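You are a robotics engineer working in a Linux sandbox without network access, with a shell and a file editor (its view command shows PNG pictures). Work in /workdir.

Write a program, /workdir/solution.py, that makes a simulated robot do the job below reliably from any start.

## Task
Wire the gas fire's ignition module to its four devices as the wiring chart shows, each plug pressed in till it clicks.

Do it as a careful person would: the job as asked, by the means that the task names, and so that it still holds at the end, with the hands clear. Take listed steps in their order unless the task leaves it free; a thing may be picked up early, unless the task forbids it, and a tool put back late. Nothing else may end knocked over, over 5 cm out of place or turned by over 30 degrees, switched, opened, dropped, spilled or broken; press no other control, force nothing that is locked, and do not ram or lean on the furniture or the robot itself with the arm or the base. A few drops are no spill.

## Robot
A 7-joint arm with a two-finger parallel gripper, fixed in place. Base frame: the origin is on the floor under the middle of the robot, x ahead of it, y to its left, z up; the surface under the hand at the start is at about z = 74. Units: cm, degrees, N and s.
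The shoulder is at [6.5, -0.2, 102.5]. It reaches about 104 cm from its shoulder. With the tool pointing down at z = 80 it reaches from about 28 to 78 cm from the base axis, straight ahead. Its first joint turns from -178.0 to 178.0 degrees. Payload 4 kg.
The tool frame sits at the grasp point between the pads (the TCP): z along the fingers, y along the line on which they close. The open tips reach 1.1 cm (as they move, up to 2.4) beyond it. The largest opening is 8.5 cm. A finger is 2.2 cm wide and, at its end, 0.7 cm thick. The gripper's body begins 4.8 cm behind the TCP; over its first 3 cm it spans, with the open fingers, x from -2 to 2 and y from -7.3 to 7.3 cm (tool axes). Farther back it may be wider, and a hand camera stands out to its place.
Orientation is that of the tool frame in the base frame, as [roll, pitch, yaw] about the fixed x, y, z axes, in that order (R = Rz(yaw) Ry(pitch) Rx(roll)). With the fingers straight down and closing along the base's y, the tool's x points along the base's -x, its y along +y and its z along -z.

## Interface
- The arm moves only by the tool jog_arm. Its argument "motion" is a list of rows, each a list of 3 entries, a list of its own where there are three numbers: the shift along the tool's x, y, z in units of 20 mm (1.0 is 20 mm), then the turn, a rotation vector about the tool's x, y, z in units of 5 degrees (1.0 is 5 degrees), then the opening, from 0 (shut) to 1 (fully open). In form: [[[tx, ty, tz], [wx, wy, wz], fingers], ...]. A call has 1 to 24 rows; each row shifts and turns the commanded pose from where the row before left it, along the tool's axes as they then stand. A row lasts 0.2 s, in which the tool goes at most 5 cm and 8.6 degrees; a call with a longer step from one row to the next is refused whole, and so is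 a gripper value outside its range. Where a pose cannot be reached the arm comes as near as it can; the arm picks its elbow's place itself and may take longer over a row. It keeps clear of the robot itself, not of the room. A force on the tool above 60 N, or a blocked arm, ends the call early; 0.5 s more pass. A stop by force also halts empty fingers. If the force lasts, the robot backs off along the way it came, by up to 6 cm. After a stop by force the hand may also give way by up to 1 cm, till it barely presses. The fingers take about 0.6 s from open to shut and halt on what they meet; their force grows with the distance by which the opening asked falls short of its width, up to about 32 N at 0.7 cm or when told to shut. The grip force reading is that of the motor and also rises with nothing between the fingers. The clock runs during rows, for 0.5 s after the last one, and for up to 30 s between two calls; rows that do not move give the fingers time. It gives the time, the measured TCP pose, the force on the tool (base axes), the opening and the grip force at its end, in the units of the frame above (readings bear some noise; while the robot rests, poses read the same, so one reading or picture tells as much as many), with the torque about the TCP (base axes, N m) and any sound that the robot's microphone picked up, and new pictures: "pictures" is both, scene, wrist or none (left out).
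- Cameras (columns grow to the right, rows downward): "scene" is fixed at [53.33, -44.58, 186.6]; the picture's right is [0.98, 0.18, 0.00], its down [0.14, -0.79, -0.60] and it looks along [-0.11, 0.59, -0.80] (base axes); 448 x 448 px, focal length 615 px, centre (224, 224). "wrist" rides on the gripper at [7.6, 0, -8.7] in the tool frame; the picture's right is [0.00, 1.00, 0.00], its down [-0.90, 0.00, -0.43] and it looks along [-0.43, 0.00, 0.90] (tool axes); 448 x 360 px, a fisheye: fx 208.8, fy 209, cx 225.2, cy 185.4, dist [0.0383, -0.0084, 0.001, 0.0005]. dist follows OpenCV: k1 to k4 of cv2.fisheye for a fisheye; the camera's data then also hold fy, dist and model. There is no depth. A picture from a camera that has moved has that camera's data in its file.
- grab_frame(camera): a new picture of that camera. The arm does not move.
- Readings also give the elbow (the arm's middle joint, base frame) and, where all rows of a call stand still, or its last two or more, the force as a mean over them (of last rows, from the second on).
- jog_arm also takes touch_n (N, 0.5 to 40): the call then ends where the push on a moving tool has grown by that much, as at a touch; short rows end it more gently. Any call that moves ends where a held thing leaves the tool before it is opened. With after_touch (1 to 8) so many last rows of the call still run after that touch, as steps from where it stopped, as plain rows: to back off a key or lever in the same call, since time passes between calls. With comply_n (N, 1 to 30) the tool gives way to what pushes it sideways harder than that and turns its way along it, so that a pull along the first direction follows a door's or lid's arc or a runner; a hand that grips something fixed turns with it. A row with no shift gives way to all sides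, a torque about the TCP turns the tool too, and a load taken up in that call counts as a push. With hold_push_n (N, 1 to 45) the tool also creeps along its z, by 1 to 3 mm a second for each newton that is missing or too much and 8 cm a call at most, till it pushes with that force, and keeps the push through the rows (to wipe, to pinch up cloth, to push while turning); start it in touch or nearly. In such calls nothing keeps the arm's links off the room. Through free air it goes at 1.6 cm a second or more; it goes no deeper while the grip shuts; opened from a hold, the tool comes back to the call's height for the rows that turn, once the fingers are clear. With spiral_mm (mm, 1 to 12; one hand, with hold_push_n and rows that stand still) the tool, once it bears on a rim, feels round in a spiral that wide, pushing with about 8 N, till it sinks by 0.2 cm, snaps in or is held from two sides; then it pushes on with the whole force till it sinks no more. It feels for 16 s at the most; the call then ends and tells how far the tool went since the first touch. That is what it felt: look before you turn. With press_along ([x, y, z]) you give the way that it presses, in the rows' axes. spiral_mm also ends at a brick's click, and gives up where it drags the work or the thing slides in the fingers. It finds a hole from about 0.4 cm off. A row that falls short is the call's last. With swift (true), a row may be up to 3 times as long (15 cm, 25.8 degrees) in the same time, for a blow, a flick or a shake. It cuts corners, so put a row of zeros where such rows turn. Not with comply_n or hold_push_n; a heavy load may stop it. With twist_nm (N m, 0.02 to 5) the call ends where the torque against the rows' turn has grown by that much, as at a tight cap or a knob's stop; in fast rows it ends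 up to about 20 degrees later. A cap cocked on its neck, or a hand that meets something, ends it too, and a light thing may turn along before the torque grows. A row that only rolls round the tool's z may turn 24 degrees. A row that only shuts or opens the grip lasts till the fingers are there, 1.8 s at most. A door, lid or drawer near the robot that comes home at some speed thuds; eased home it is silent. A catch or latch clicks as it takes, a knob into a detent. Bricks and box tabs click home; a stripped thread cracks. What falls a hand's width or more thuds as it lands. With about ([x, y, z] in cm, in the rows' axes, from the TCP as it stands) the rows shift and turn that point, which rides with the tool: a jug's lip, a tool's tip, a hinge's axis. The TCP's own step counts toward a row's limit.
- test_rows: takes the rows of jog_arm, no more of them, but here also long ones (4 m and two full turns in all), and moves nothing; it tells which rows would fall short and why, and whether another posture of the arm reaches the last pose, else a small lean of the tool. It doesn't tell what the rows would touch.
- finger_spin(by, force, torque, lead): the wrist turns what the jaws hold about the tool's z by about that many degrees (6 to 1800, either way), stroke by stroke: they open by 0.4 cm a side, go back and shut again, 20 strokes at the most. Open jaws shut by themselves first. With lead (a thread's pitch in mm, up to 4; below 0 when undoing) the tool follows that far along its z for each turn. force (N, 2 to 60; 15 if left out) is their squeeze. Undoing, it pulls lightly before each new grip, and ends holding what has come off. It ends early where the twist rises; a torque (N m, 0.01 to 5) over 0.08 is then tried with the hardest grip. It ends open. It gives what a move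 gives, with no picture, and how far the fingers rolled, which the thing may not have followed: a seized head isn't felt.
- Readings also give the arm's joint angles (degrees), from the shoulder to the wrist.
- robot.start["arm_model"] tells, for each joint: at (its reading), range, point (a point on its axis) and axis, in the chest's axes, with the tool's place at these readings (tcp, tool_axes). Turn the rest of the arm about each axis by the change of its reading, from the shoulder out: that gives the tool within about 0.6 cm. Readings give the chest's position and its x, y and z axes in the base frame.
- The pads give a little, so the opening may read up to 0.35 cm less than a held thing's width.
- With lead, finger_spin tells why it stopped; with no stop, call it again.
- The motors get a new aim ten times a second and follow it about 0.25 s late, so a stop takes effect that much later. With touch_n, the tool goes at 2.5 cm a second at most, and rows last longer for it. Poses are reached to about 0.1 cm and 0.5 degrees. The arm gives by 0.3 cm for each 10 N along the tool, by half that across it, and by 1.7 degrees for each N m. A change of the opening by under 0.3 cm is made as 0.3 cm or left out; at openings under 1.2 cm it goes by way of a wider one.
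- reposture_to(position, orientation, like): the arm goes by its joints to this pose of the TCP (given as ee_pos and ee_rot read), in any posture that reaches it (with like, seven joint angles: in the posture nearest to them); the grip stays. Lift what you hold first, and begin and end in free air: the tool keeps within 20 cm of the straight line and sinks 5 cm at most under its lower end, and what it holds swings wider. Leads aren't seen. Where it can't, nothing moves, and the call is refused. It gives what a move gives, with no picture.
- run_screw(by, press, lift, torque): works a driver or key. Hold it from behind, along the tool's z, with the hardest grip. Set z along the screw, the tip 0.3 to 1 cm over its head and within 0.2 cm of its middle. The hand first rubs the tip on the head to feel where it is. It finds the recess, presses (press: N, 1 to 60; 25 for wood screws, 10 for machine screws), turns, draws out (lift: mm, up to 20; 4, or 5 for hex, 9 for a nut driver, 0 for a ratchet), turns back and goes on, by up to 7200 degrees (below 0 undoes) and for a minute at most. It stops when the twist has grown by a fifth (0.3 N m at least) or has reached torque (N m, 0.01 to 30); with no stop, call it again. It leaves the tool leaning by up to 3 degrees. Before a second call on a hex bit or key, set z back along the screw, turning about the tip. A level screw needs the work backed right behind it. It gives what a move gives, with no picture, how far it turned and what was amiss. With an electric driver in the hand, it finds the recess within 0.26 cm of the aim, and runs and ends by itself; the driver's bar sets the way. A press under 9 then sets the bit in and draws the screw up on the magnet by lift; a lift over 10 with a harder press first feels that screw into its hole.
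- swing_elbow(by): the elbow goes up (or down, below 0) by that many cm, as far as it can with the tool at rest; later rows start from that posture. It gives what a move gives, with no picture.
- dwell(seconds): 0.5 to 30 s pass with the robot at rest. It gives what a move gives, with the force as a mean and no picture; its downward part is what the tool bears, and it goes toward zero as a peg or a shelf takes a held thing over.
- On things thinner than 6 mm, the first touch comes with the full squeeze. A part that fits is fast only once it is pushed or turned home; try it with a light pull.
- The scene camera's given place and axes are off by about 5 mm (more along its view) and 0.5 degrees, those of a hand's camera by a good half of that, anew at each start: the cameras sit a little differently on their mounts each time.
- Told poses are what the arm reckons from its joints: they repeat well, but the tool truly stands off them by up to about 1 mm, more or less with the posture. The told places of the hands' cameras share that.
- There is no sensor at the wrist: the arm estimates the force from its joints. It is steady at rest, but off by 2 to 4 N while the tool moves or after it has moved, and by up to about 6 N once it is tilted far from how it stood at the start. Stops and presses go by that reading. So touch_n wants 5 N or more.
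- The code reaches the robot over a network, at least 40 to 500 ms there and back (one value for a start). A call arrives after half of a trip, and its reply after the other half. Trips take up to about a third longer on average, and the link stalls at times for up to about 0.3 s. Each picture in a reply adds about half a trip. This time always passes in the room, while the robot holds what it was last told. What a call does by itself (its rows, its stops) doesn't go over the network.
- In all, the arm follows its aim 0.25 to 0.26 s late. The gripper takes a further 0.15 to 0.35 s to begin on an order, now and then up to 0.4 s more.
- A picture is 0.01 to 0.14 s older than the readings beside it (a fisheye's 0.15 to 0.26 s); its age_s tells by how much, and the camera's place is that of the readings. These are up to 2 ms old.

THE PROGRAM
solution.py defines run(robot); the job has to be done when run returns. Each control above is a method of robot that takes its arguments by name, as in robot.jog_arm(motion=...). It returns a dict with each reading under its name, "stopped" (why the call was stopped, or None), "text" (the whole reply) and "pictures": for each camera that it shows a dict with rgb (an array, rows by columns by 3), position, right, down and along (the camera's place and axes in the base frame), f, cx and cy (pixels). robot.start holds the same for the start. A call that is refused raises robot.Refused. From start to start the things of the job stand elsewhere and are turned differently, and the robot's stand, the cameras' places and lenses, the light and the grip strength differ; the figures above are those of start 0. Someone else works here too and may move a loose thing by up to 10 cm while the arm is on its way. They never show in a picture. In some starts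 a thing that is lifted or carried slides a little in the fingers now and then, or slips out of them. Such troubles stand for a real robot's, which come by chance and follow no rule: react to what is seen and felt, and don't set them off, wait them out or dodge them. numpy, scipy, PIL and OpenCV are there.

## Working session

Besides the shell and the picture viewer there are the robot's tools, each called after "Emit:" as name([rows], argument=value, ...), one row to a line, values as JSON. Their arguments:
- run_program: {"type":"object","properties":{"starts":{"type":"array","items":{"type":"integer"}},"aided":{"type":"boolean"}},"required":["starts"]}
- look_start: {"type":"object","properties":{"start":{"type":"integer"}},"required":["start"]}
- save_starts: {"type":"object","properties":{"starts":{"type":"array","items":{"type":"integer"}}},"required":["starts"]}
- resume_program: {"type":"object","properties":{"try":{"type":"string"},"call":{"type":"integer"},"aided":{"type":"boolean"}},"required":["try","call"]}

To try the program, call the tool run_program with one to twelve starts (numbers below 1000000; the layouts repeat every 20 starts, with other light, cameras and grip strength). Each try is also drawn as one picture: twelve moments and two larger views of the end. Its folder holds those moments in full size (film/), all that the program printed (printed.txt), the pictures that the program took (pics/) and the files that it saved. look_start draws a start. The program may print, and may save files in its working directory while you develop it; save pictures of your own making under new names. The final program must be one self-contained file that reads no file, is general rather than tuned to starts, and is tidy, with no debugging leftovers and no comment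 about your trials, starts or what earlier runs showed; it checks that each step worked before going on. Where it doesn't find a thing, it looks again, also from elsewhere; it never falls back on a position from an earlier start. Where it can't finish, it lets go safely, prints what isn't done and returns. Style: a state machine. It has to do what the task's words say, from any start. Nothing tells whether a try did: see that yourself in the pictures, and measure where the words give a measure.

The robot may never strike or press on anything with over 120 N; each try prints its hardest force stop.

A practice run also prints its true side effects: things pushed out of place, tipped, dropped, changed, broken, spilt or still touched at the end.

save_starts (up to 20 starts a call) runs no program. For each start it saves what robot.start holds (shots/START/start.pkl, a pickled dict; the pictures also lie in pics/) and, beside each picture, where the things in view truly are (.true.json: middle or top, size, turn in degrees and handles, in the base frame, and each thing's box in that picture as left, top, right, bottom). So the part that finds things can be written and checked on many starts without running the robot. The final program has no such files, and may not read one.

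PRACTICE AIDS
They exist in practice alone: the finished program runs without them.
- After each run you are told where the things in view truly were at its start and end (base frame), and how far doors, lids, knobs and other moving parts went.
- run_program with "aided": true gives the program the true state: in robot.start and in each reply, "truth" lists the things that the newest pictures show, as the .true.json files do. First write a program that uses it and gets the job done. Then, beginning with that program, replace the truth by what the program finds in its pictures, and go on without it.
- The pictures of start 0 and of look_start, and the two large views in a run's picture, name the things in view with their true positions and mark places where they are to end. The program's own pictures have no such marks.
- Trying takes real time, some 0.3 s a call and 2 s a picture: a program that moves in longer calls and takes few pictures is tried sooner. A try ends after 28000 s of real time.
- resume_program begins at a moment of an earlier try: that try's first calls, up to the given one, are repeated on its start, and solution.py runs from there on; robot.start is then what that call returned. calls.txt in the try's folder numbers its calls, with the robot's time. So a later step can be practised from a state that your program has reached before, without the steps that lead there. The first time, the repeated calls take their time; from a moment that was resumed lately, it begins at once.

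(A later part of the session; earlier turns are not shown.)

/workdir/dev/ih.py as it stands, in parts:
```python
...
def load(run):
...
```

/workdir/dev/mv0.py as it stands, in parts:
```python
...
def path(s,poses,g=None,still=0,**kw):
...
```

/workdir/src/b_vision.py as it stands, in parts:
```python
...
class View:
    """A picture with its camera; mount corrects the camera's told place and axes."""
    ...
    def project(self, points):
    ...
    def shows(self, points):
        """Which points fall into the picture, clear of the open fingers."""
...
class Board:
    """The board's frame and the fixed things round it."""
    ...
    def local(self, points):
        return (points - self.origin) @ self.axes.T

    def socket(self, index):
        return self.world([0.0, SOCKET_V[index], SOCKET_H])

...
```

```bash
cd /workdir && cat dev/sv.py dev/gv.py dev/ih.py dev/tr.py dev/calls.py; ls runs/014_start8/pics | head -150 | tr '\n' ' '
```

```text
# usage: sv.py RUNFOLDER:callno ... -> sheet of the wrist pictures just before those calls
import sys; sys.path.insert(0,'/workdir/dev')
import ih,cv2,numpy as np
rows=[]
for a in sys.argv[1:]:
    f,n,*c=a.split(':'); c=int(c[0]) if c else 3
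    D,out=ih.load(f); sel=[o for o in out if o['n']<=int(n)][-c:]
    ims=[]
    for o in sel:
        im=cv2.resize(o['pic']['rgb'][20:320,40:410,::-1],None,fx=1.6,fy=1.6,interpolation=cv2.INTER_CUBIC)
        cv2.putText(im,f"{f} #{o['n']} {o['state']}",(5,20),0,.6,(0,0,255),2); ims.append(im)
    while len(ims)%3: ims.append(ims[0]*0)
    rows+=[np.hstack(ims[k:k+3]) for k in range(0,len(ims),3)]
cv2.imwrite('/workdir/v/a.png',np.vstack(rows))
# usage: gv.py RUNFOLDER n n n -> zoomed wrist pictures at these calls
import sys; sys.path.insert(0,'/workdir/dev')
import ih,cv2,numpy as np
ims=[]; cache={}
for a in sys.argv[1:]:
    if ':' in a or 'start' in a: f=a; D,out=ih.load(f); b=ih.S.Board(*D['board']); continue
    o=[o for o in out if o['n']<=int(a)][-1]
    im=cv2.resize((255*(o['pic']['rgb'][110:290,165:285,::-1]/255.)**.75).astype(np.uint8),None,fx=2.6,fy=2.6,interpolation=cv2.INTER_CUBIC)
    cv2.putText(im,f"{f[-6:]} #{o['n']} {o['state']}",(5,20),0,.5,(0,0,255),1); ims.append(im)
    P,A=ih.tool(o['r']); ts=[t for t in o['r'].get('truth',[]) if 'plug' in t['name']]
    if ts:
        t=min(ts,key=lambda t:np.linalg.norm(t['centre']-P-2*A[:,2])); print(o['n'],o['state'],'tcp',b.local(P),'plug',b.local(np.array(t['centre'])),t['tilt'],'w',o['r']['gripper_width'])
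while len(ims)>6 and len(ims)%6: ims.append(ims[0]*0)
cv2.imwrite('/workdir/v/a.png',np.vstack([np.hstack(ims[k:k+6]) for k in range(0,len(ims),6)]))
import sys,pickle,glob,cv2,numpy as np
sys.path.insert(0,'/workdir'); sys.path.insert(0,'/workdir/dev')
import solution as S, lib0
np.set_printoptions(precision=2,suppress=True,linewidth=200)
def load(run):
    d=glob.glob(f'/workdir/runs/{run:03d}_*')[0] if isinstance(run,int) else '/workdir/runs/'+run
    D=pickle.load(open(d+'/log.pkl','rb'))
    files=sorted(glob.glob(d+'/pics/*_wrist.png'))
    pics=[(f,lib0.loadpic(f)) for f in files]
    out=[];k=1
    for n,name,state,kw,r,p in D['log']:
        if 'wrist' in p:
            c=[i for i in range(k,len(pics)) if np.allclose(pics[i][1]['position'],p['wrist']['position'],atol=.011)]
            if not c: continue
            k=c[0]+1
            pic=dict(p['wrist'],rgb=pics[c[0]][1]['rgb'])
            out.append(dict(n=n,state=state,r=r,pic=pic,file=pics[c[0]][0][-13:-10]))
    return D,out
def tool(r): return np.array(r['ee_pos']),S.Rotation.from_euler('xyz',r['ee_rot'],degrees=True).as_matrix()
if __name__=='__main__':
    D,out=load(8); ims=[]
    for o in out:
        if o['state']!='lean_back': continue
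        p,A=tool(o['r']); v=S.View(o['pic'],D['mount'])
        t=min([t for t in o['r']['truth'] if 'plug' in t['name']],key=lambda t:np.linalg.norm(t['centre']-p-3*A[:,2]))
        col=t['name'].split()[0]; d=S._tdir(t)
        g=S.Plug(col,np.array([*t['centre'][:2],74.65]),S.plug_axes(S.heading(d),0),0)
        g,_=S.fit_plug([v],g,shift=(1,.3,.002),turn=(5,.05,.05),margin=1.3)
        K=7; crop=lambda im:cv2.resize(im[165:265,205:245],None,fx=K,fy=K,interpolation=cv2.INTER_NEAREST)
        a=crop((255*(v.rgb[...,::-1]/255.)**.7).astype(np.uint8)); b=crop(np.dstack([(255*v.mask(col)).astype(np.uint8)]*3))
        C=S.grid([-1,1],[-1,1],[-1,1]).reshape(-1,3)*S.BODY_HALF
        px=(v.project(g.centre+C@g.axes.T)+.5-[205,165])*K
        for im in (a,b):
            for i in range(8):
                for j in range(i):
                    if (C[i]!=C[j]).sum()==1: cv2.line(im,tuple(px[i].astype(int)),tuple(px[j].astype(int)),(255,0,255),1)
            for s in (S.PIN_TIP,S.SLEEVE_END): cv2.circle(im,tuple(((v.project(g.along(s))+.5-[205,165])*K).astype(int)),3,(255,0,255),-1)
        ims.append(np.vstack([a,b])); print(o['file'],g.centre-t['centre'])
    cv2.imwrite('/workdir/v/a.png',np.hstack(ims[:7]))
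import sys,time; sys.path.insert(0,'/workdir/dev')
import ih,cv2,numpy as np; S=ih.S
def surveys(f):
    D,out=ih.load(f); b=S.Board(*D['board']); G=[]; last=-9
    for o in out:
        if o['state']!='survey': continue
        if o['n']-last>2 or len(G[-1])>=NV: G.append([])
        G[-1].append(o); last=o['n']
    return D,b,[g for g in G if len(g)==NV]
NV=5
COL=dict(red=(0,0,255),blue=(255,0,0),yellow=(0,200,200),green=(0,160,0))
def truthplugs(g,b):
    T={}
    for o in g:
        for t in o['r'].get('truth',[]):
            if 'plug' in t['name']: T[(t['name'].split()[0],tuple(np.round(t['centre'],0)))]=t
    return list(T.values())
def plot(curves,b,title=''):
    K=7; im=np.full((K*52+K*24,K*76,3),255,np.uint8)
    P=lambda q:(int((38-q[1])*K),int((34-q[0])*K)); Q=lambda q:(int((38-q[1])*K),int(K*75-q[2]*K))
    for lo,hi in S.BOARD_PARTS: cv2.rectangle(im,P(lo),P(hi),(150,150,150)); cv2.rectangle(im,Q(lo),Q(hi),(150,150,150))
    for h in(10,20): cv2.line(im,Q([0,38,h]),Q([0,-38,h]),(220,220,220))
    for u in(-10,10,20): cv2.line(im,P([u,38]),P([u,-38]),(220,220,220))
    for c,w in curves:
        q=b.local(w)
        for F in(P,Q):
            for a,e in zip(q,q[1:]): cv2.line(im,F(a),F(e),COL[c],2)
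    cv2.putText(im,title,(5,15),0,.5,(0,0,0)); return im
if __name__=='__main__':
    rows=[]
    for a in sys.argv[1:]:
        f,k=a.split(':'); D,b,G=surveys(f); g=G[int(k)]; views=[S.View(o['pic'],D['mount']) for o in g]
        T=truthplugs(g,b); wanted={s:c for c,row in zip(S.COLOURS,S.CHART_ROWS) for s in row}
        filled={s:c for s,c in wanted.items() if any(np.linalg.norm(t['centre']-b.socket(s)-1.5*S.UP)<.5 for t in T)}
        curves=[]
        for c in S.COLOURS:
            ends=[(b.socket(s)+4.0*S.UP,S.UP) for s in filled if filled[s]==c]
            if len(ends)<2: ends+=[(p.along(-2.5),-p.direction) for p in S.find_plugs(views,b,c,filled)]
            t0=time.time(); w,sc=S.trace_lead(views,b,c,*ends[0],ends[1][0] if len(ends)>1 else None)
            print(a,c,len(w)-1,'score %.2f'%sc,'miss %.1f'%np.linalg.norm(w[-1]-ends[-1][0]),'t %.2f'%(time.time()-t0),'max h %.1f u %.1f..%.1f'%(b.local(w)[:,2].max(),b.local(w)[:,0].min(),b.local(w)[:,0].max())); curves.append((c,w))
        im=plot(curves,b,a); ims=[im]
        for v in (views[0],views[1]) if len(sys.argv)<5 else ():
            x=cv2.resize(v.rgb[...,::-1],None,fx=532/360,fy=532/360)
            for c,w in curves:
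                for p in (v.project(w)+.5)*532/360: cv2.circle(x,(int(p[0]),int(p[1])),2,(255,0,255),-1)
            ims.append(x)
        rows.append(np.hstack(ims))
    if len(sys.argv)>=5:
        while len(rows)%3: rows.append(rows[0]*0)
        rows=[np.hstack(rows[k:k+3]) for k in range(0,len(rows),3)]
    cv2.imwrite('/workdir/v/a.png',np.vstack(rows))
import sys; sys.path.insert(0,'/workdir/dev')
import ih,numpy as np; S=ih.S
D,out=ih.load(sys.argv[1]); b=S.Board(*D['board'])
for n,name,st,kw,r,p in D['log']:
    if int(sys.argv[2])<=n<=int(sys.argv[3]) and 'ee_pos' in r:
        P,A=ih.tool(r); az=S.heading(A[:,1])+90; print(n,st,b.local(P),'az %.0f tilt %.0f'%(S.wrap(az-b.azimuth),np.degrees(np.arctan2(A[:,2]@S.level(az),-A[2,2]))),'F',b.axes@r['contact_force'],'w',r['gripper_width'],r['grip_force'],len(kw.get('motion',[])),(r['stopped'] or '')[:50])
000_scene.json 000_scene.png 000_wrist.json 000_wrist.png 001_wrist.json 001_wrist.png 003_wrist.json 003_wrist.png 004_wrist.json 004_wrist.png 006_wrist.json 006_wrist.png 007_wrist.json 007_wrist.png 009_wrist.json 009_wrist.png 010_wrist.json 010_wrist.png 013_wrist.json 013_wrist.png 014_wrist.json 014_wrist.png 016_wrist.json 016_wrist.png 017_wrist.json 017_wrist.png 018_wrist.json 018_wrist.png 022_wrist.json 022_wrist.png 033_wrist.json 033_wrist.png 037_wrist.json 037_wrist.png 044_wrist.json 044_wrist.png 064_wrist.json 064_wrist.png 065_wrist.json 065_wrist.png 066_wrist.json 066_wrist.png 068_wrist.json 068_wrist.png 069_wrist.json 069_wrist.png 072_wrist.json 072_wrist.png 083_wrist.json 083_wrist.png 090_wrist.json 090_wrist.png 091_wrist.json 091_wrist.png 110_scene.json 110_scene.png 111_wrist.json 111_wrist.png 113_scene.json 113_scene.png 114_wrist.json 114_wrist.png 118_wrist.json 118_wrist.png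 119_wrist.json 119_wrist.png 121_wrist.json 121_wrist.png 122_wrist.json 122_wrist.png 123_wrist.json 123_wrist.png 124_wrist.json 124_wrist.png 141_wrist.json 141_wrist.png 143_wrist.json 143_wrist.png 144_wrist.json 144_wrist.png 145_wrist.json 145_wrist.png 146_wrist.json 146_wrist.png 147_wrist.json 147_wrist.png 159_wrist.json 159_wrist.png 164_wrist.json 164_wrist.png 183_scene.json 183_scene.png 184_wrist.json 184_wrist.png 187_wrist.json 187_wrist.png 190_wrist.json 190_wrist.png 196_wrist.json 196_wrist.png 214_scene.json 214_scene.png 215_wrist.json 215_wrist.png 220_wrist.json 220_wrist.png 221_wrist.json 221_wrist.png 222_wrist.json 222_wrist.png 223_wrist.json 223_wrist.png 225_wrist.json 225_wrist.png 237_wrist.json 237_wrist.png 238_wrist.json 238_wrist.png 239_wrist.json 239_wrist.png 240_wrist.json 240_wrist.png 241_wrist.json 241_wrist.png 244_wrist.json 244_wrist.png 253_wrist.json 253_wrist.png 259_wrist.json 259_wrist.png 273_wrist.json 273_wrist.png 275_wrist.json 275_wrist.png 276_wrist.json 276_wrist.png 277_wrist.json 277_wrist.png 278_wrist.json 278_wrist.png 279_wrist.json 279_wrist.png 289_wrist.json 289_wrist.png 294_wrist.json 294_wrist.png 311_wrist.json 311_wrist.png 312_wrist.json 312_wrist.png 
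```

View /workdir/runs/014_start8/film.png

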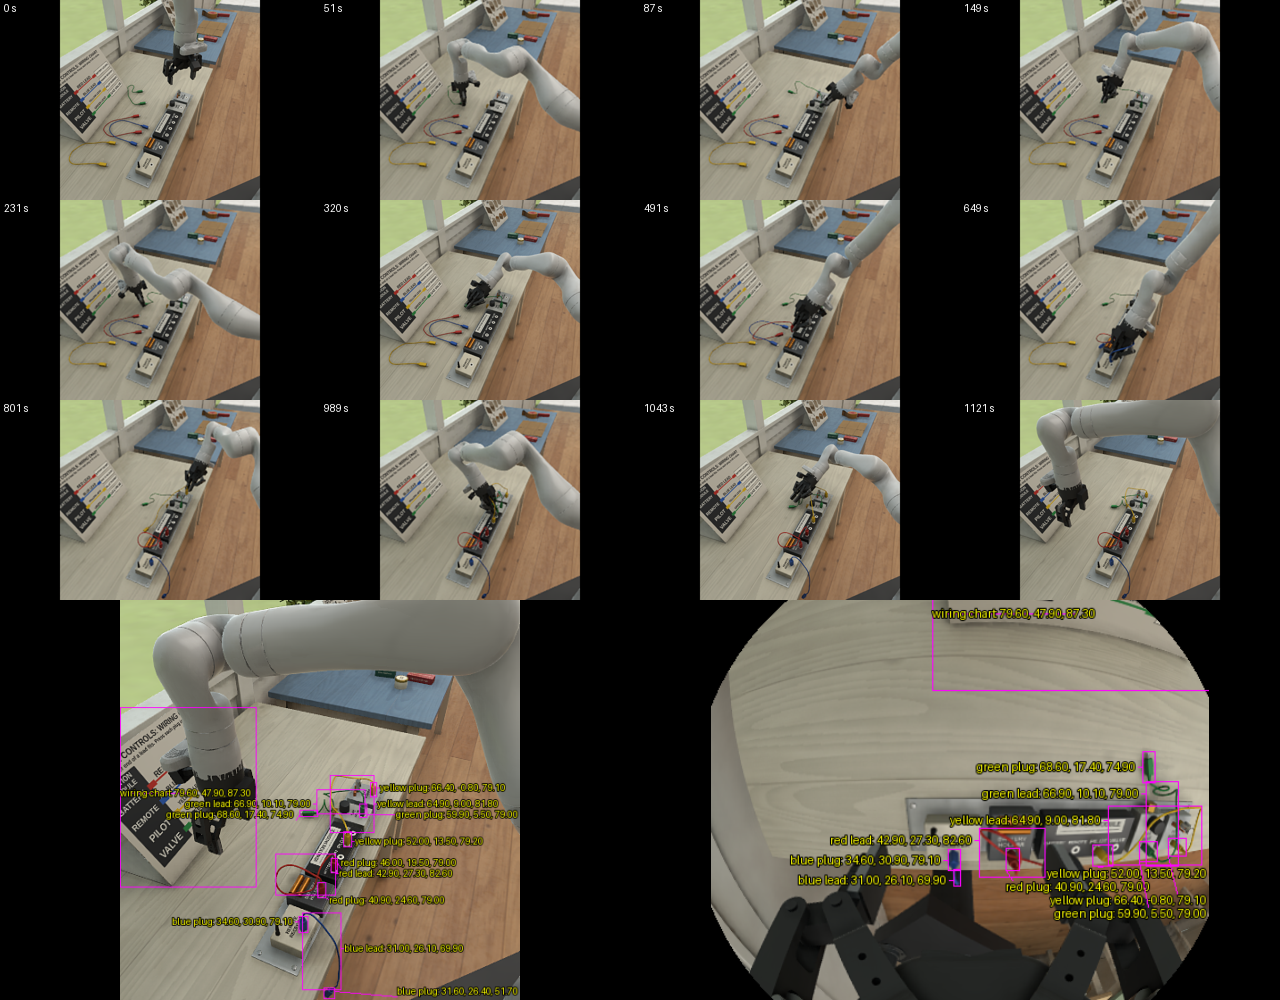

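```bash
cd /workdir && python3 - <<'E'
import cv2,numpy as np,glob
def crop(f,box,k):
    im=cv2.imread(f); x0,y0,x1,y1=box
    im=cv2.resize(im[y0:y1,x0:x1],None,fx=k,fy=k,interpolation=cv2.INTER_CUBIC); cv2.putText(im,f[-14:],(5,15),0,.5,(0,0,255)); return im
d='runs/014_start8/pics/'
a=[crop(d+f+'_scene.png',(120,100,340,320),2.4) for f in('110','113','183')]
b=[crop(d+f+'_wrist.png',(114,40,334,260),2.4) for f in('119','121','122')]
cv2.imwrite('v/b.png',np.vstack([np.hstack(a),np.hstack(b)]))
E
python3 dev/sv.py 014_start8:305:9; python3 dev/calls.py 014_start8 283 305
```

```text
283 lean_back [19.5   6.09  2.46] az -105 tilt 57 F [-2.9   0.35  4.3 ] w 1.28 38.9 3 
285 carry [17.15  8.94  7.85] az -109 tilt 30 F [-3.39 -0.85  2.4 ] w 1.28 39.1 6 
286 carry [ 5.93 20.9  10.9 ] az -125 tilt -33 F [-1.7  -1.56  0.6 ] w 1.28 39.1 10 
287 carry [-1.06 21.07  9.91] az -125 tilt -33 F [-1.34 -0.92  1.8 ] w 1.28 39.0 3 
288 aim [-1.01 20.98  9.98] az -125 tilt -33 F [-1.91 -0.64  2.5 ] w 1.28 38.5 3 
289 press [-1.14 21.01  9.11] az -125 tilt -33 F [-1.06 -0.92  1.7 ] w 1.28 39.0 5 
290 press [-1.03 21.04  9.21] az -125 tilt -33 F [-1.7  -1.56  2.6 ] w 1.28 38.2 3 
291 press [-1.09 21.08  8.11] az -125 tilt -33 F [-0.49 -0.78  1.4 ] w 1.28 38.4 6 stopped in row 6: the force on the tool changed by
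292 press [-1.06 21.1   8.12] az -125 tilt -33 F [-1.48 -1.63  7.7 ] w 1.28 38.4 3 
293 press [-1.07 21.09  8.1 ] az -125 tilt -33 F [-3.25 -1.84 15.  ] w 1.28 39.2 3 
294 press [-1.07 21.06  8.01] az -125 tilt -33 F [-3.82 -0.99 19.9 ] w 1.28 38.6 3 
295 press [-1.06 21.04  7.68] az -125 tilt -33 F [-3.75 -0.78 19.  ] w 1.28 38.0 3 
296 press [-1.08 21.03  7.5 ] az -125 tilt -33 F [-4.67 -0.85 23.1 ] w 1.28 38.8 3 
297 press [-1.1  21.02  7.49] az -124 tilt -34 F [-5.8  -1.14 30.2 ] w 1.28 38.6 3 
298 let_go [-1.08 21.03  7.5 ] az -124 tilt -33 F [-1.13 -0.28 -0.3 ] w 1.28 38.6 1 
299 let_go [-1.03 21.01  7.6 ] az -125 tilt -33 F [-1.77 -0.21  1.7 ] w 2.21 0.0 3 
300 let_go [-4.51 15.97 16.73] az -124 tilt -34 F [-0.07 -1.06  1.3 ] w 2.18 0.0 15 
301 survey [-4.47 16.01 17.99] az -125 tilt -33 F [-2.33  0.49  0.6 ] w 2.18 0.0 1 
302 survey [-4.51 15.94 24.08] az -124 tilt -0 F [-1.7  -0.57  0.4 ] w 2.18 0.1 6 
303 survey [-1.04 11.   23.98] az -0 tilt -0 F [-1.42  0.99 -0.5 ] w 8.51 0.0 20 
304 survey [ -1.03 -11.04  23.94] az -0 tilt -0 F [-2.83  0.7   2.6 ] w 8.51 0.0 7 
305 survey [ 11.64 -19.12  24.07] az 0 tilt 0 F [-1.7   1.41  1.3 ] w 8.51 0.0 6 
```

View /workdir/v/b.png

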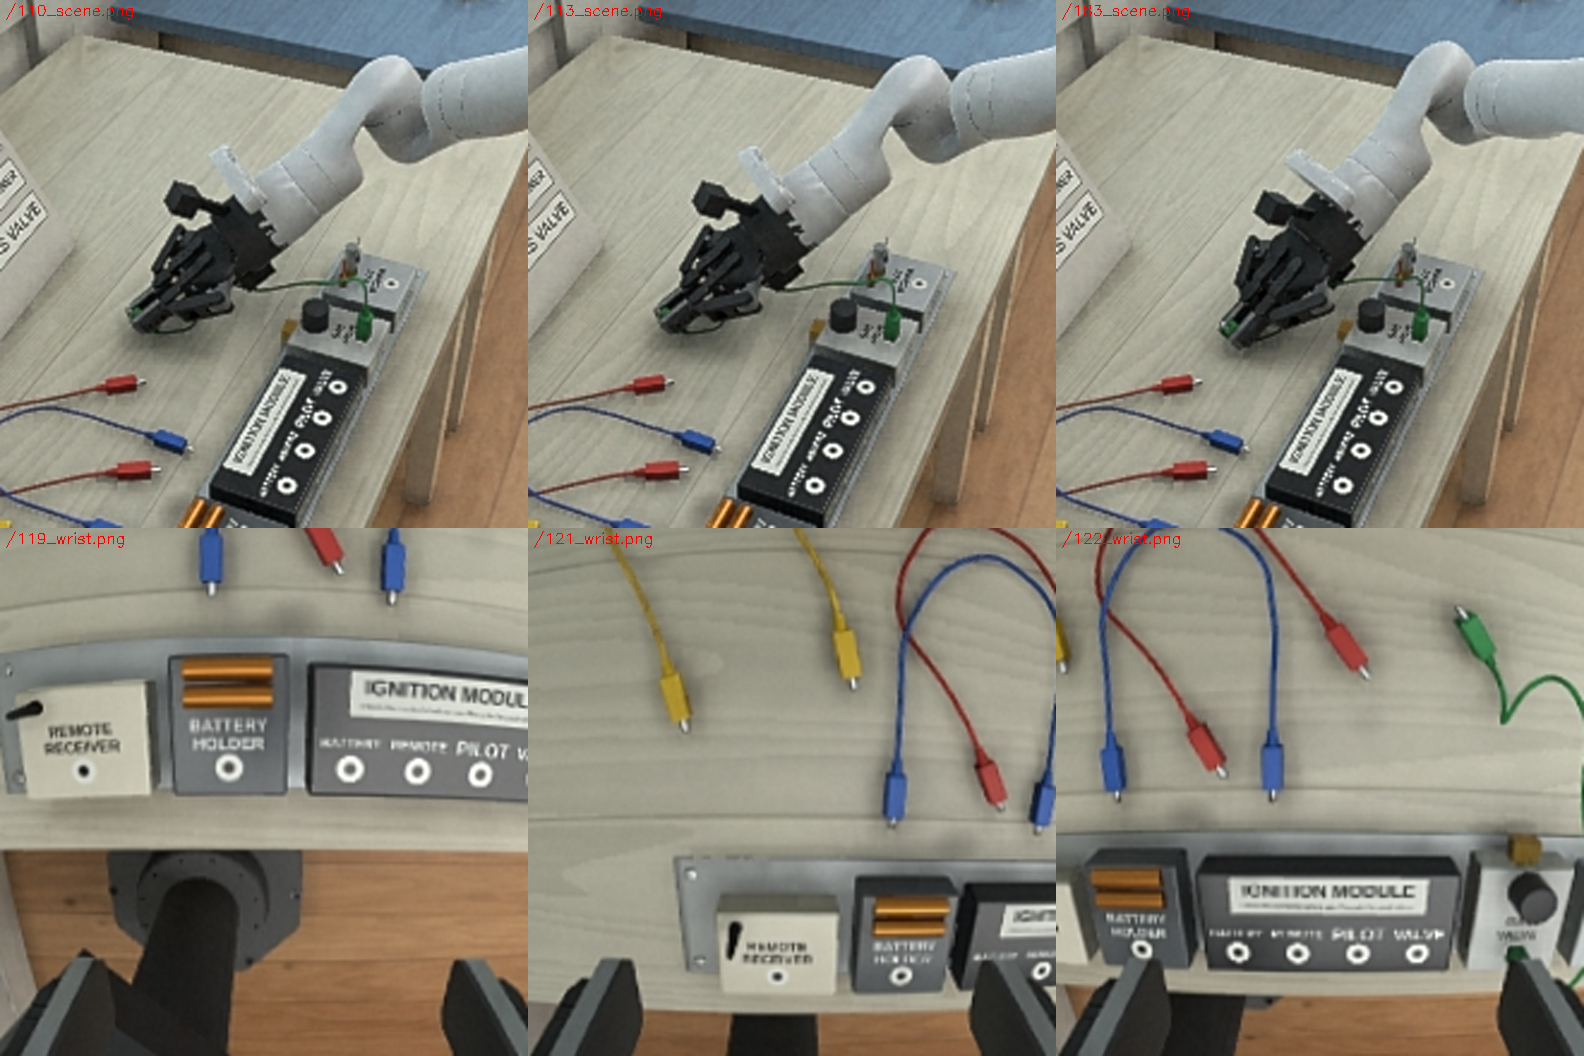

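View /workdir/v/a.png

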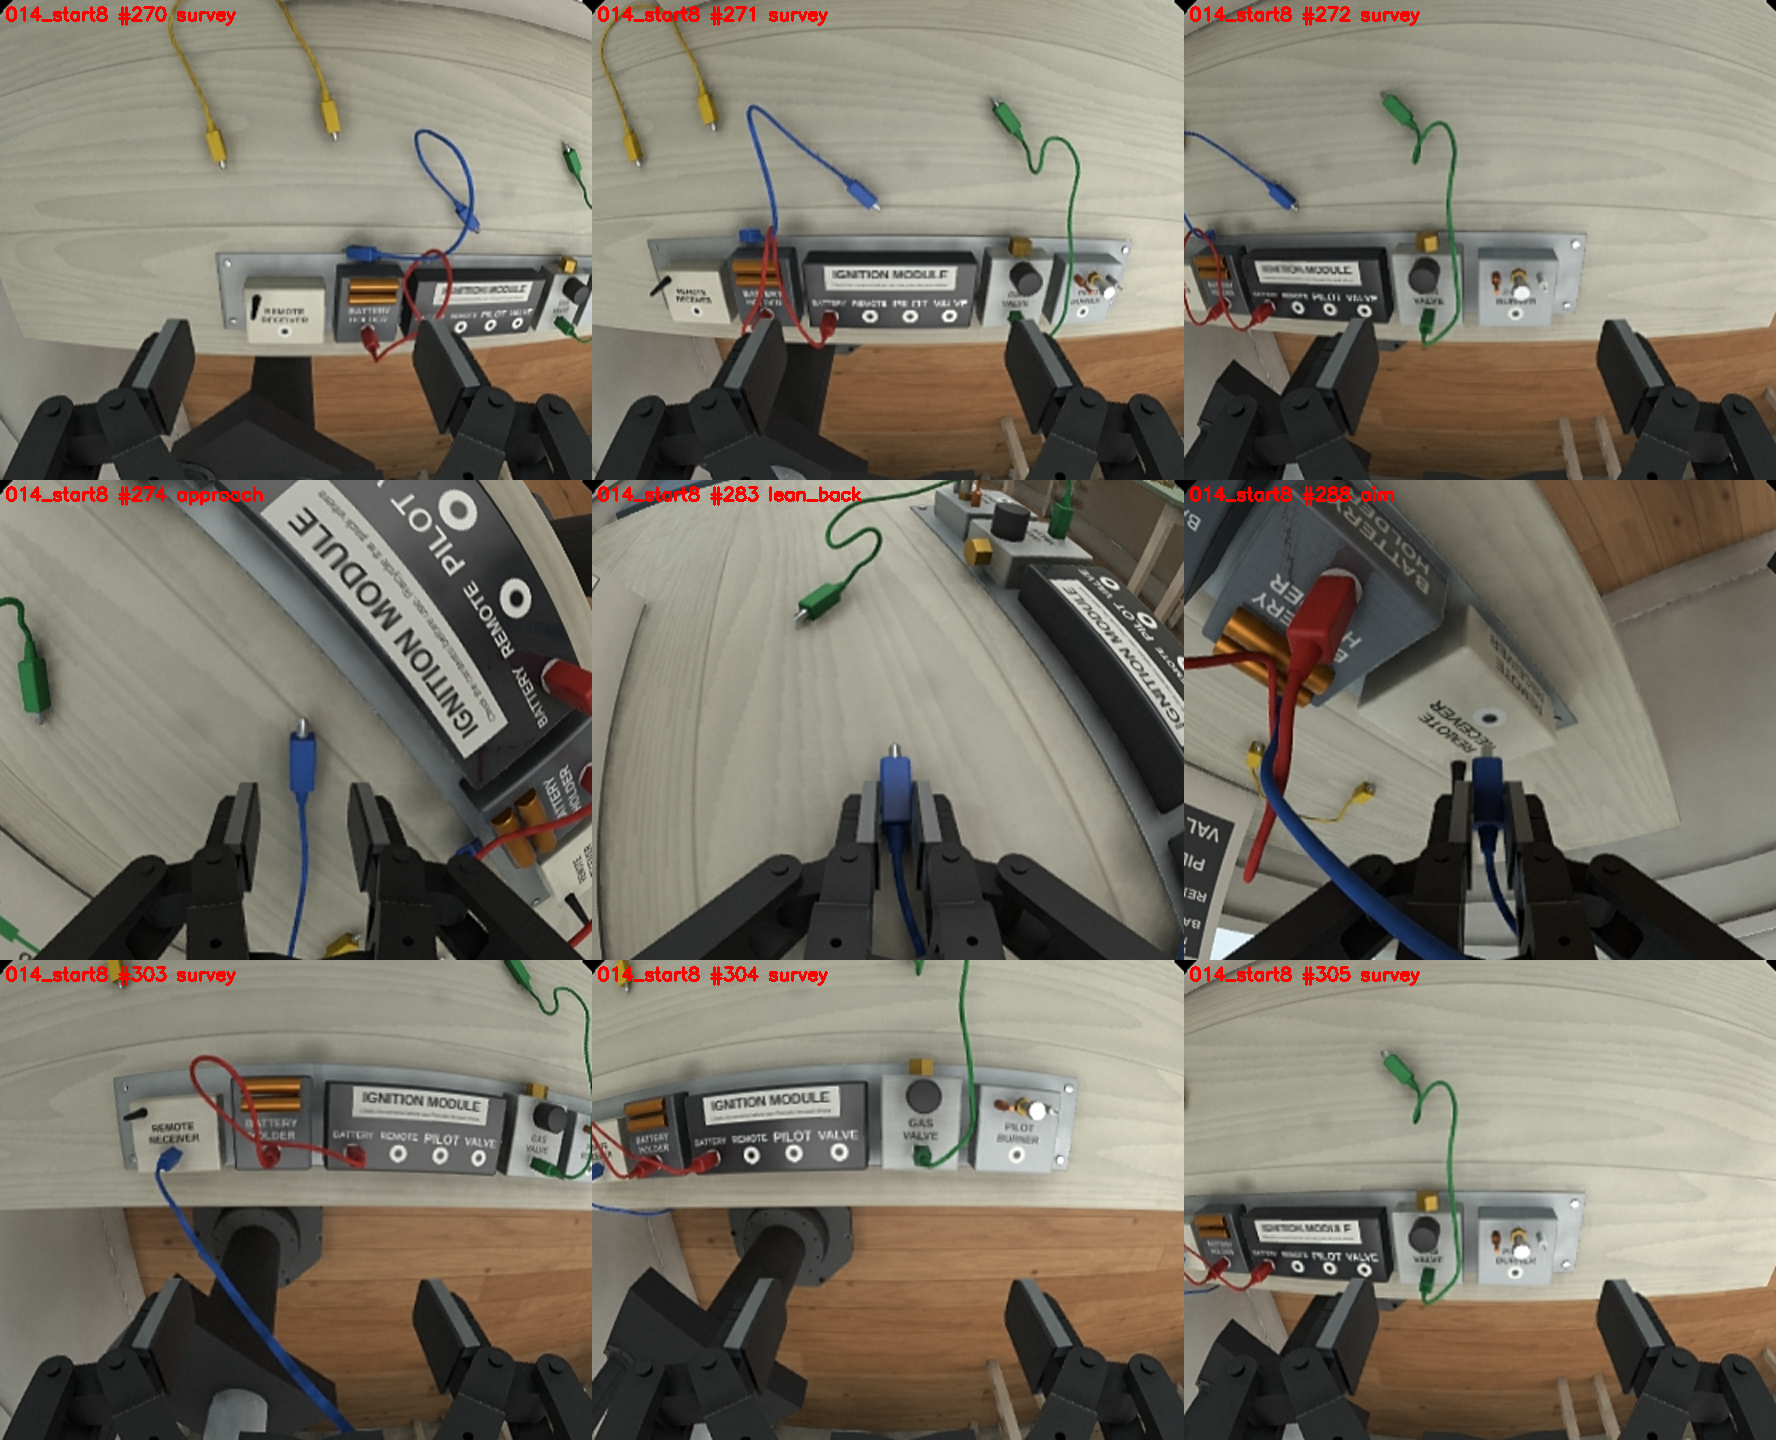

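```bash
cd /workdir && python3 dev/calls.py 014_start14 62 78; python3 - <<'E'
import sys; sys.path.insert(0,'dev')
import ih,numpy as np; S=ih.S
D,out=ih.load('014_start14'); b=S.Board(*D['board'])
for n,name,st,kw,r,p in D['log']:
    if 55<=n<=82 and r.get('truth'):
        print(n,st,[(b.local(np.array(t['centre'])),t['tilt']) for t in r['truth'] if t['name']=='green plug'], [l for l in r['text'].split('\n') if 'heard' in l])
    elif 55<=n<=82: print(n,st,[l for l in r['text'].split('\n') if 'heard' in l])
E
python3 dev/sv.py 014_start14:63:1 014_start14:78:2 014_start14:260:3 
```

```text
62 carry [ 0.05 -4.51  9.62] az 85 tilt -33 F [-1.2   0.92 -2.3 ] w 1.28 40.5 3 
63 aim [ 0.21 -4.47  9.73] az 85 tilt -33 F [-0.64 -0.78 -2.5 ] w 1.28 40.9 3 
64 press [ 0.19 -4.47  9.01] az 85 tilt -33 F [1.77 1.49 0.1 ] w 1.28 41.2 5 
65 press [ 0.19 -4.48  7.77] az 85 tilt -33 F [-0.85  1.98  3.6 ] w 1.28 40.3 5 
66 press [ 0.19 -4.5   7.64] az 85 tilt -33 F [0.42 2.12 7.2 ] w 1.28 40.9 3 
67 press [ 0.18 -4.49  7.48] az 85 tilt -33 F [1.55 2.69 9.1 ] w 1.28 41.3 3 
68 press [ 0.17 -4.49  7.35] az 85 tilt -34 F [-0.85  3.68 12.9 ] w 1.28 40.7 3 
69 press [ 0.17 -4.46  7.35] az 85 tilt -34 F [-1.98  4.38 18.9 ] w 1.28 40.7 3 
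70 press [ 0.17 -4.45  7.33] az 84 tilt -34 F [-3.18  5.02 24.6 ] w 1.28 40.9 3 
71 let_go [ 0.19 -4.45  7.48] az 84 tilt -34 F [2.05 0.21 3.7 ] w 1.28 40.9 1 
72 let_go [ 0.19 -4.44  7.47] az 84 tilt -34 F [ 0.71  0.71 -0.4 ] w 2.16 0.0 3 
73 let_go [ 0.81  1.71 16.41] az 84 tilt -34 F [ 0.42  0.14 -1.3 ] w 2.16 0.1 15 
74 survey [ 0.83  1.71 18.03] az 84 tilt -34 F [0.14 0.99 0.2 ] w 2.16 0.1 1 
75 survey [ 0.79  1.78 23.99] az 84 tilt -0 F [ 0.99  0.99 -0.8 ] w 2.16 0.0 6 
76 survey [-0.94 10.9  23.96] az -0 tilt -0 F [-0.07  1.34 -0.1 ] w 8.53 0.1 15 
77 survey [ -1.   -11.    24.09] az 0 tilt -0 F [-1.34  2.05 -0.1 ] w 8.53 0.1 7 
78 survey [ 14.03 -21.04  24.03] az -0 tilt 0 F [-0.14  1.84 -0.6 ] w 8.53 0.0 7 
55 set_down [(array([  0.04, -13.47,   5.  ]), 0), (array([22.03, -9.99,  0.7 ]), 90)] []
56 lean_back [(array([  0.04, -13.47,   5.  ]), 0), (array([22.03, -9.99,  0.6 ]), 90)] []
57 lean_back [(array([  0.04, -13.47,   5.  ]), 0), (array([22.03, -9.99,  0.6 ]), 90)] []
58 lean_back [(array([  0.04, -13.47,   5.  ]), 0), (array([22.1 , -9.92,  0.7 ]), 90)] []
59 carry [(array([  0.04, -13.47,   5.  ]), 0), (array([22.1 , -9.92,  0.7 ]), 90)] []
60 carry [(array([  0.04, -13.47,   5.  ]), 0), (array([18.85, -9.92,  5.1 ]), 63)] []
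61 carry [(array([  0.04, -13.47,   5.  ]), 0), (array([ 7.04, -6.18,  8.5 ]), 0)] []
62 carry [(array([  0.04, -13.47,   5.  ]), 0), (array([-0.1 , -6.26,  7.4 ]), 0)] []
63 aim [(array([  0.04, -13.47,   5.  ]), 0), (array([-0.03, -6.19,  7.5 ]), 1)] []
64 press [(array([  0.04, -13.47,   5.  ]), 0), (array([ 0.04, -6.26,  6.8 ]), 0)] []
65 press [(array([  0.04, -13.47,   5.  ]), 0), (array([ 0.04, -6.26,  5.6 ]), 1)] []
66 press [(array([  0.04, -13.47,   5.  ]), 0), (array([ 0.04, -6.26,  5.5 ]), 1)] []
67 press [(array([  0.04, -13.47,   5.  ]), 0), (array([ 0.04, -6.26,  5.3 ]), 1)] []
68 press [(array([  0.04, -13.47,   5.  ]), 0), (array([ 0.04, -6.26,  5.2 ]), 1)] ['heard: snap']
69 press [(array([  0.04, -13.47,   5.  ]), 0), (array([ 0.04, -6.26,  5.2 ]), 2)] []
70 press [(array([  0.04, -13.47,   5.  ]), 0), (array([ 0.04, -6.26,  5.2 ]), 2)] []
71 let_go [(array([  0.04, -13.47,   5.  ]), 0), (array([ 0.04, -6.26,  5.3 ]), 2)] []
72 let_go [(array([  0.04, -13.47,   5.  ]), 0), (array([ 0.04, -6.26,  5.3 ]), 2)] []
73 let_go [(array([  0.04, -13.47,   5.  ]), 0), (array([ 0.04, -6.26,  5.3 ]), 2)] []
74 survey [(array([  0.04, -13.47,   5.  ]), 0), (array([ 0.04, -6.26,  5.3 ]), 2)] []
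75 survey [(array([  0.04, -13.47,   5.  ]), 0), (array([ 0.04, -6.26,  5.3 ]), 2)] []
76 survey [(array([  0.04, -13.47,   5.  ]), 0), (array([ 0.04, -6.26,  5.3 ]), 2)] []
77 survey [(array([  0.04, -13.47,   5.  ]), 0), (array([ 0.04, -6.26,  5.3 ]), 2)] []
78 survey [(array([  0.04, -13.47,   5.  ]), 0), (array([ 0.04, -6.26,  5.3 ]), 2)] []
79 survey [(array([  0.04, -13.47,   5.  ]), 0), (array([ 0.04, -6.26,  5.3 ]), 2)] []
80 survey [(array([  0.04, -13.47,   5.  ]), 0), (array([ 0.04, -6.26,  5.3 ]), 2)] []
81 approach [(array([  0.04, -13.47,   5.  ]), 0), (array([ 0.04, -6.26,  5.3 ]), 2)] []
82 approach [(array([  0.04, -13.47,   5.  ]), 0), (array([ 0.04, -6.26,  5.3 ]), 2)] []
```

View /workdir/v/a.png

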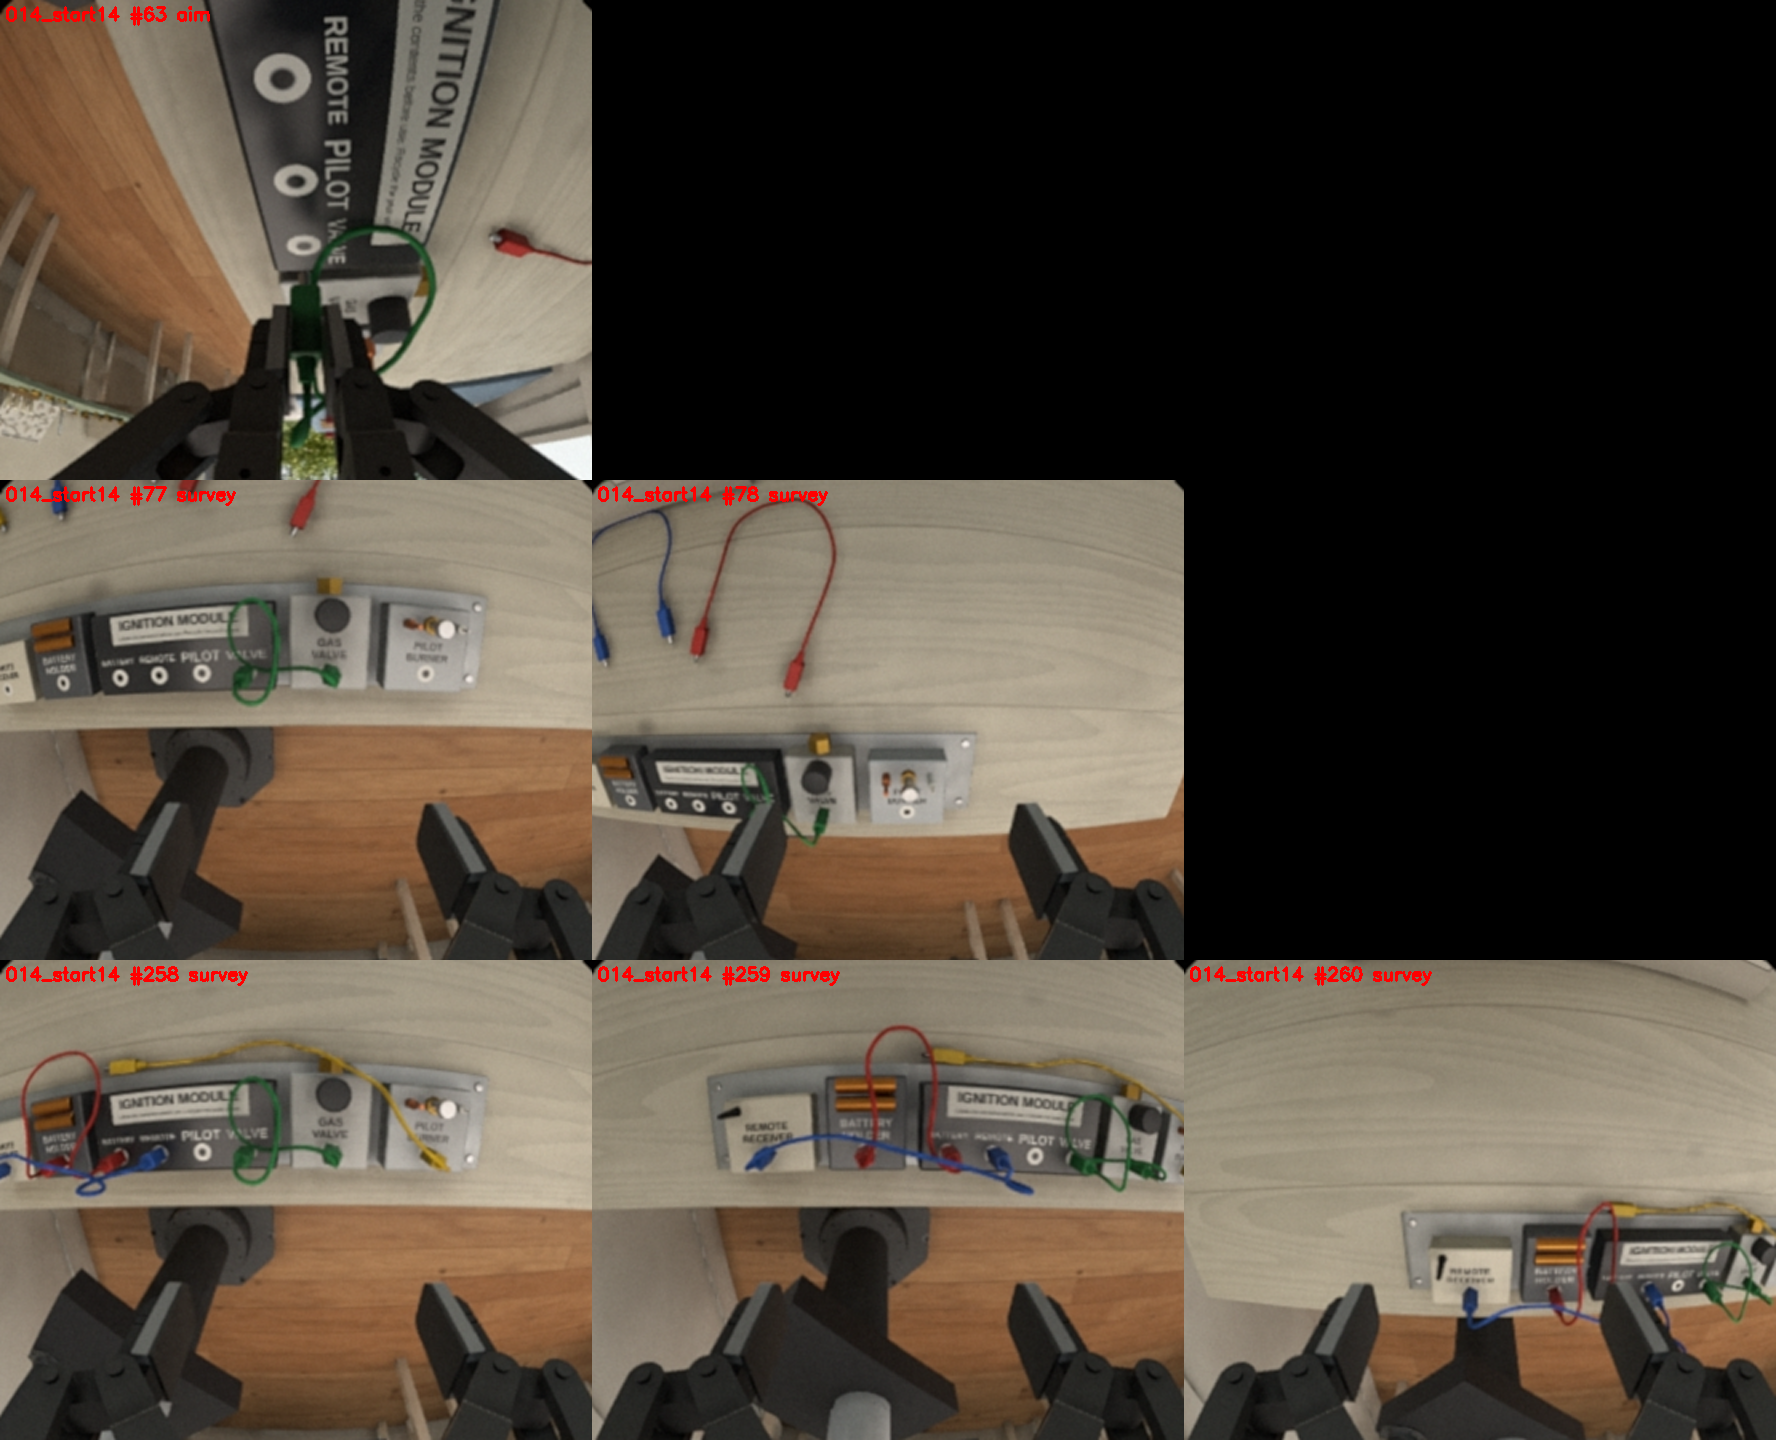

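```bash
cd /workdir && python3 - <<'E'
import sys; sys.path.insert(0,'dev')
import ih,cv2,numpy as np; S=ih.S
D,out=ih.load('014_start14'); b=S.Board(*D['board'])
c=b.socket(5)+1.5*S.UP
L=[]
for o in out:
    if o['n']>=63:
        v=S.View(o['pic'],D['mount']); d=np.linalg.norm(v.position-c)
        if v.shows(c) and d<36: L.append((d,o,v))
L.sort(key=lambda x:x[0]); ims=[]
for d,o,v in L[:12]:
    p=v.project(c); r=int(7*208/d)
    im=cv2.getRectSubPix(np.ascontiguousarray(v.rgb[...,::-1]),(2*r,2*r),tuple(map(float,p)))
    im=cv2.resize((255*(im/255.)**.7).astype(np.uint8),(420,420),interpolation=cv2.INTER_CUBIC); cv2.putText(im,'#%d %s %.0f'%(o['n'],o['state'],d),(5,15),0,.5,(0,0,255)); ims.append(im)
cv2.imwrite('v/a.png',np.vstack([np.hstack(ims[k:k+4]) for k in range(0,12,4)]))
E
```

```text
(no output)
```

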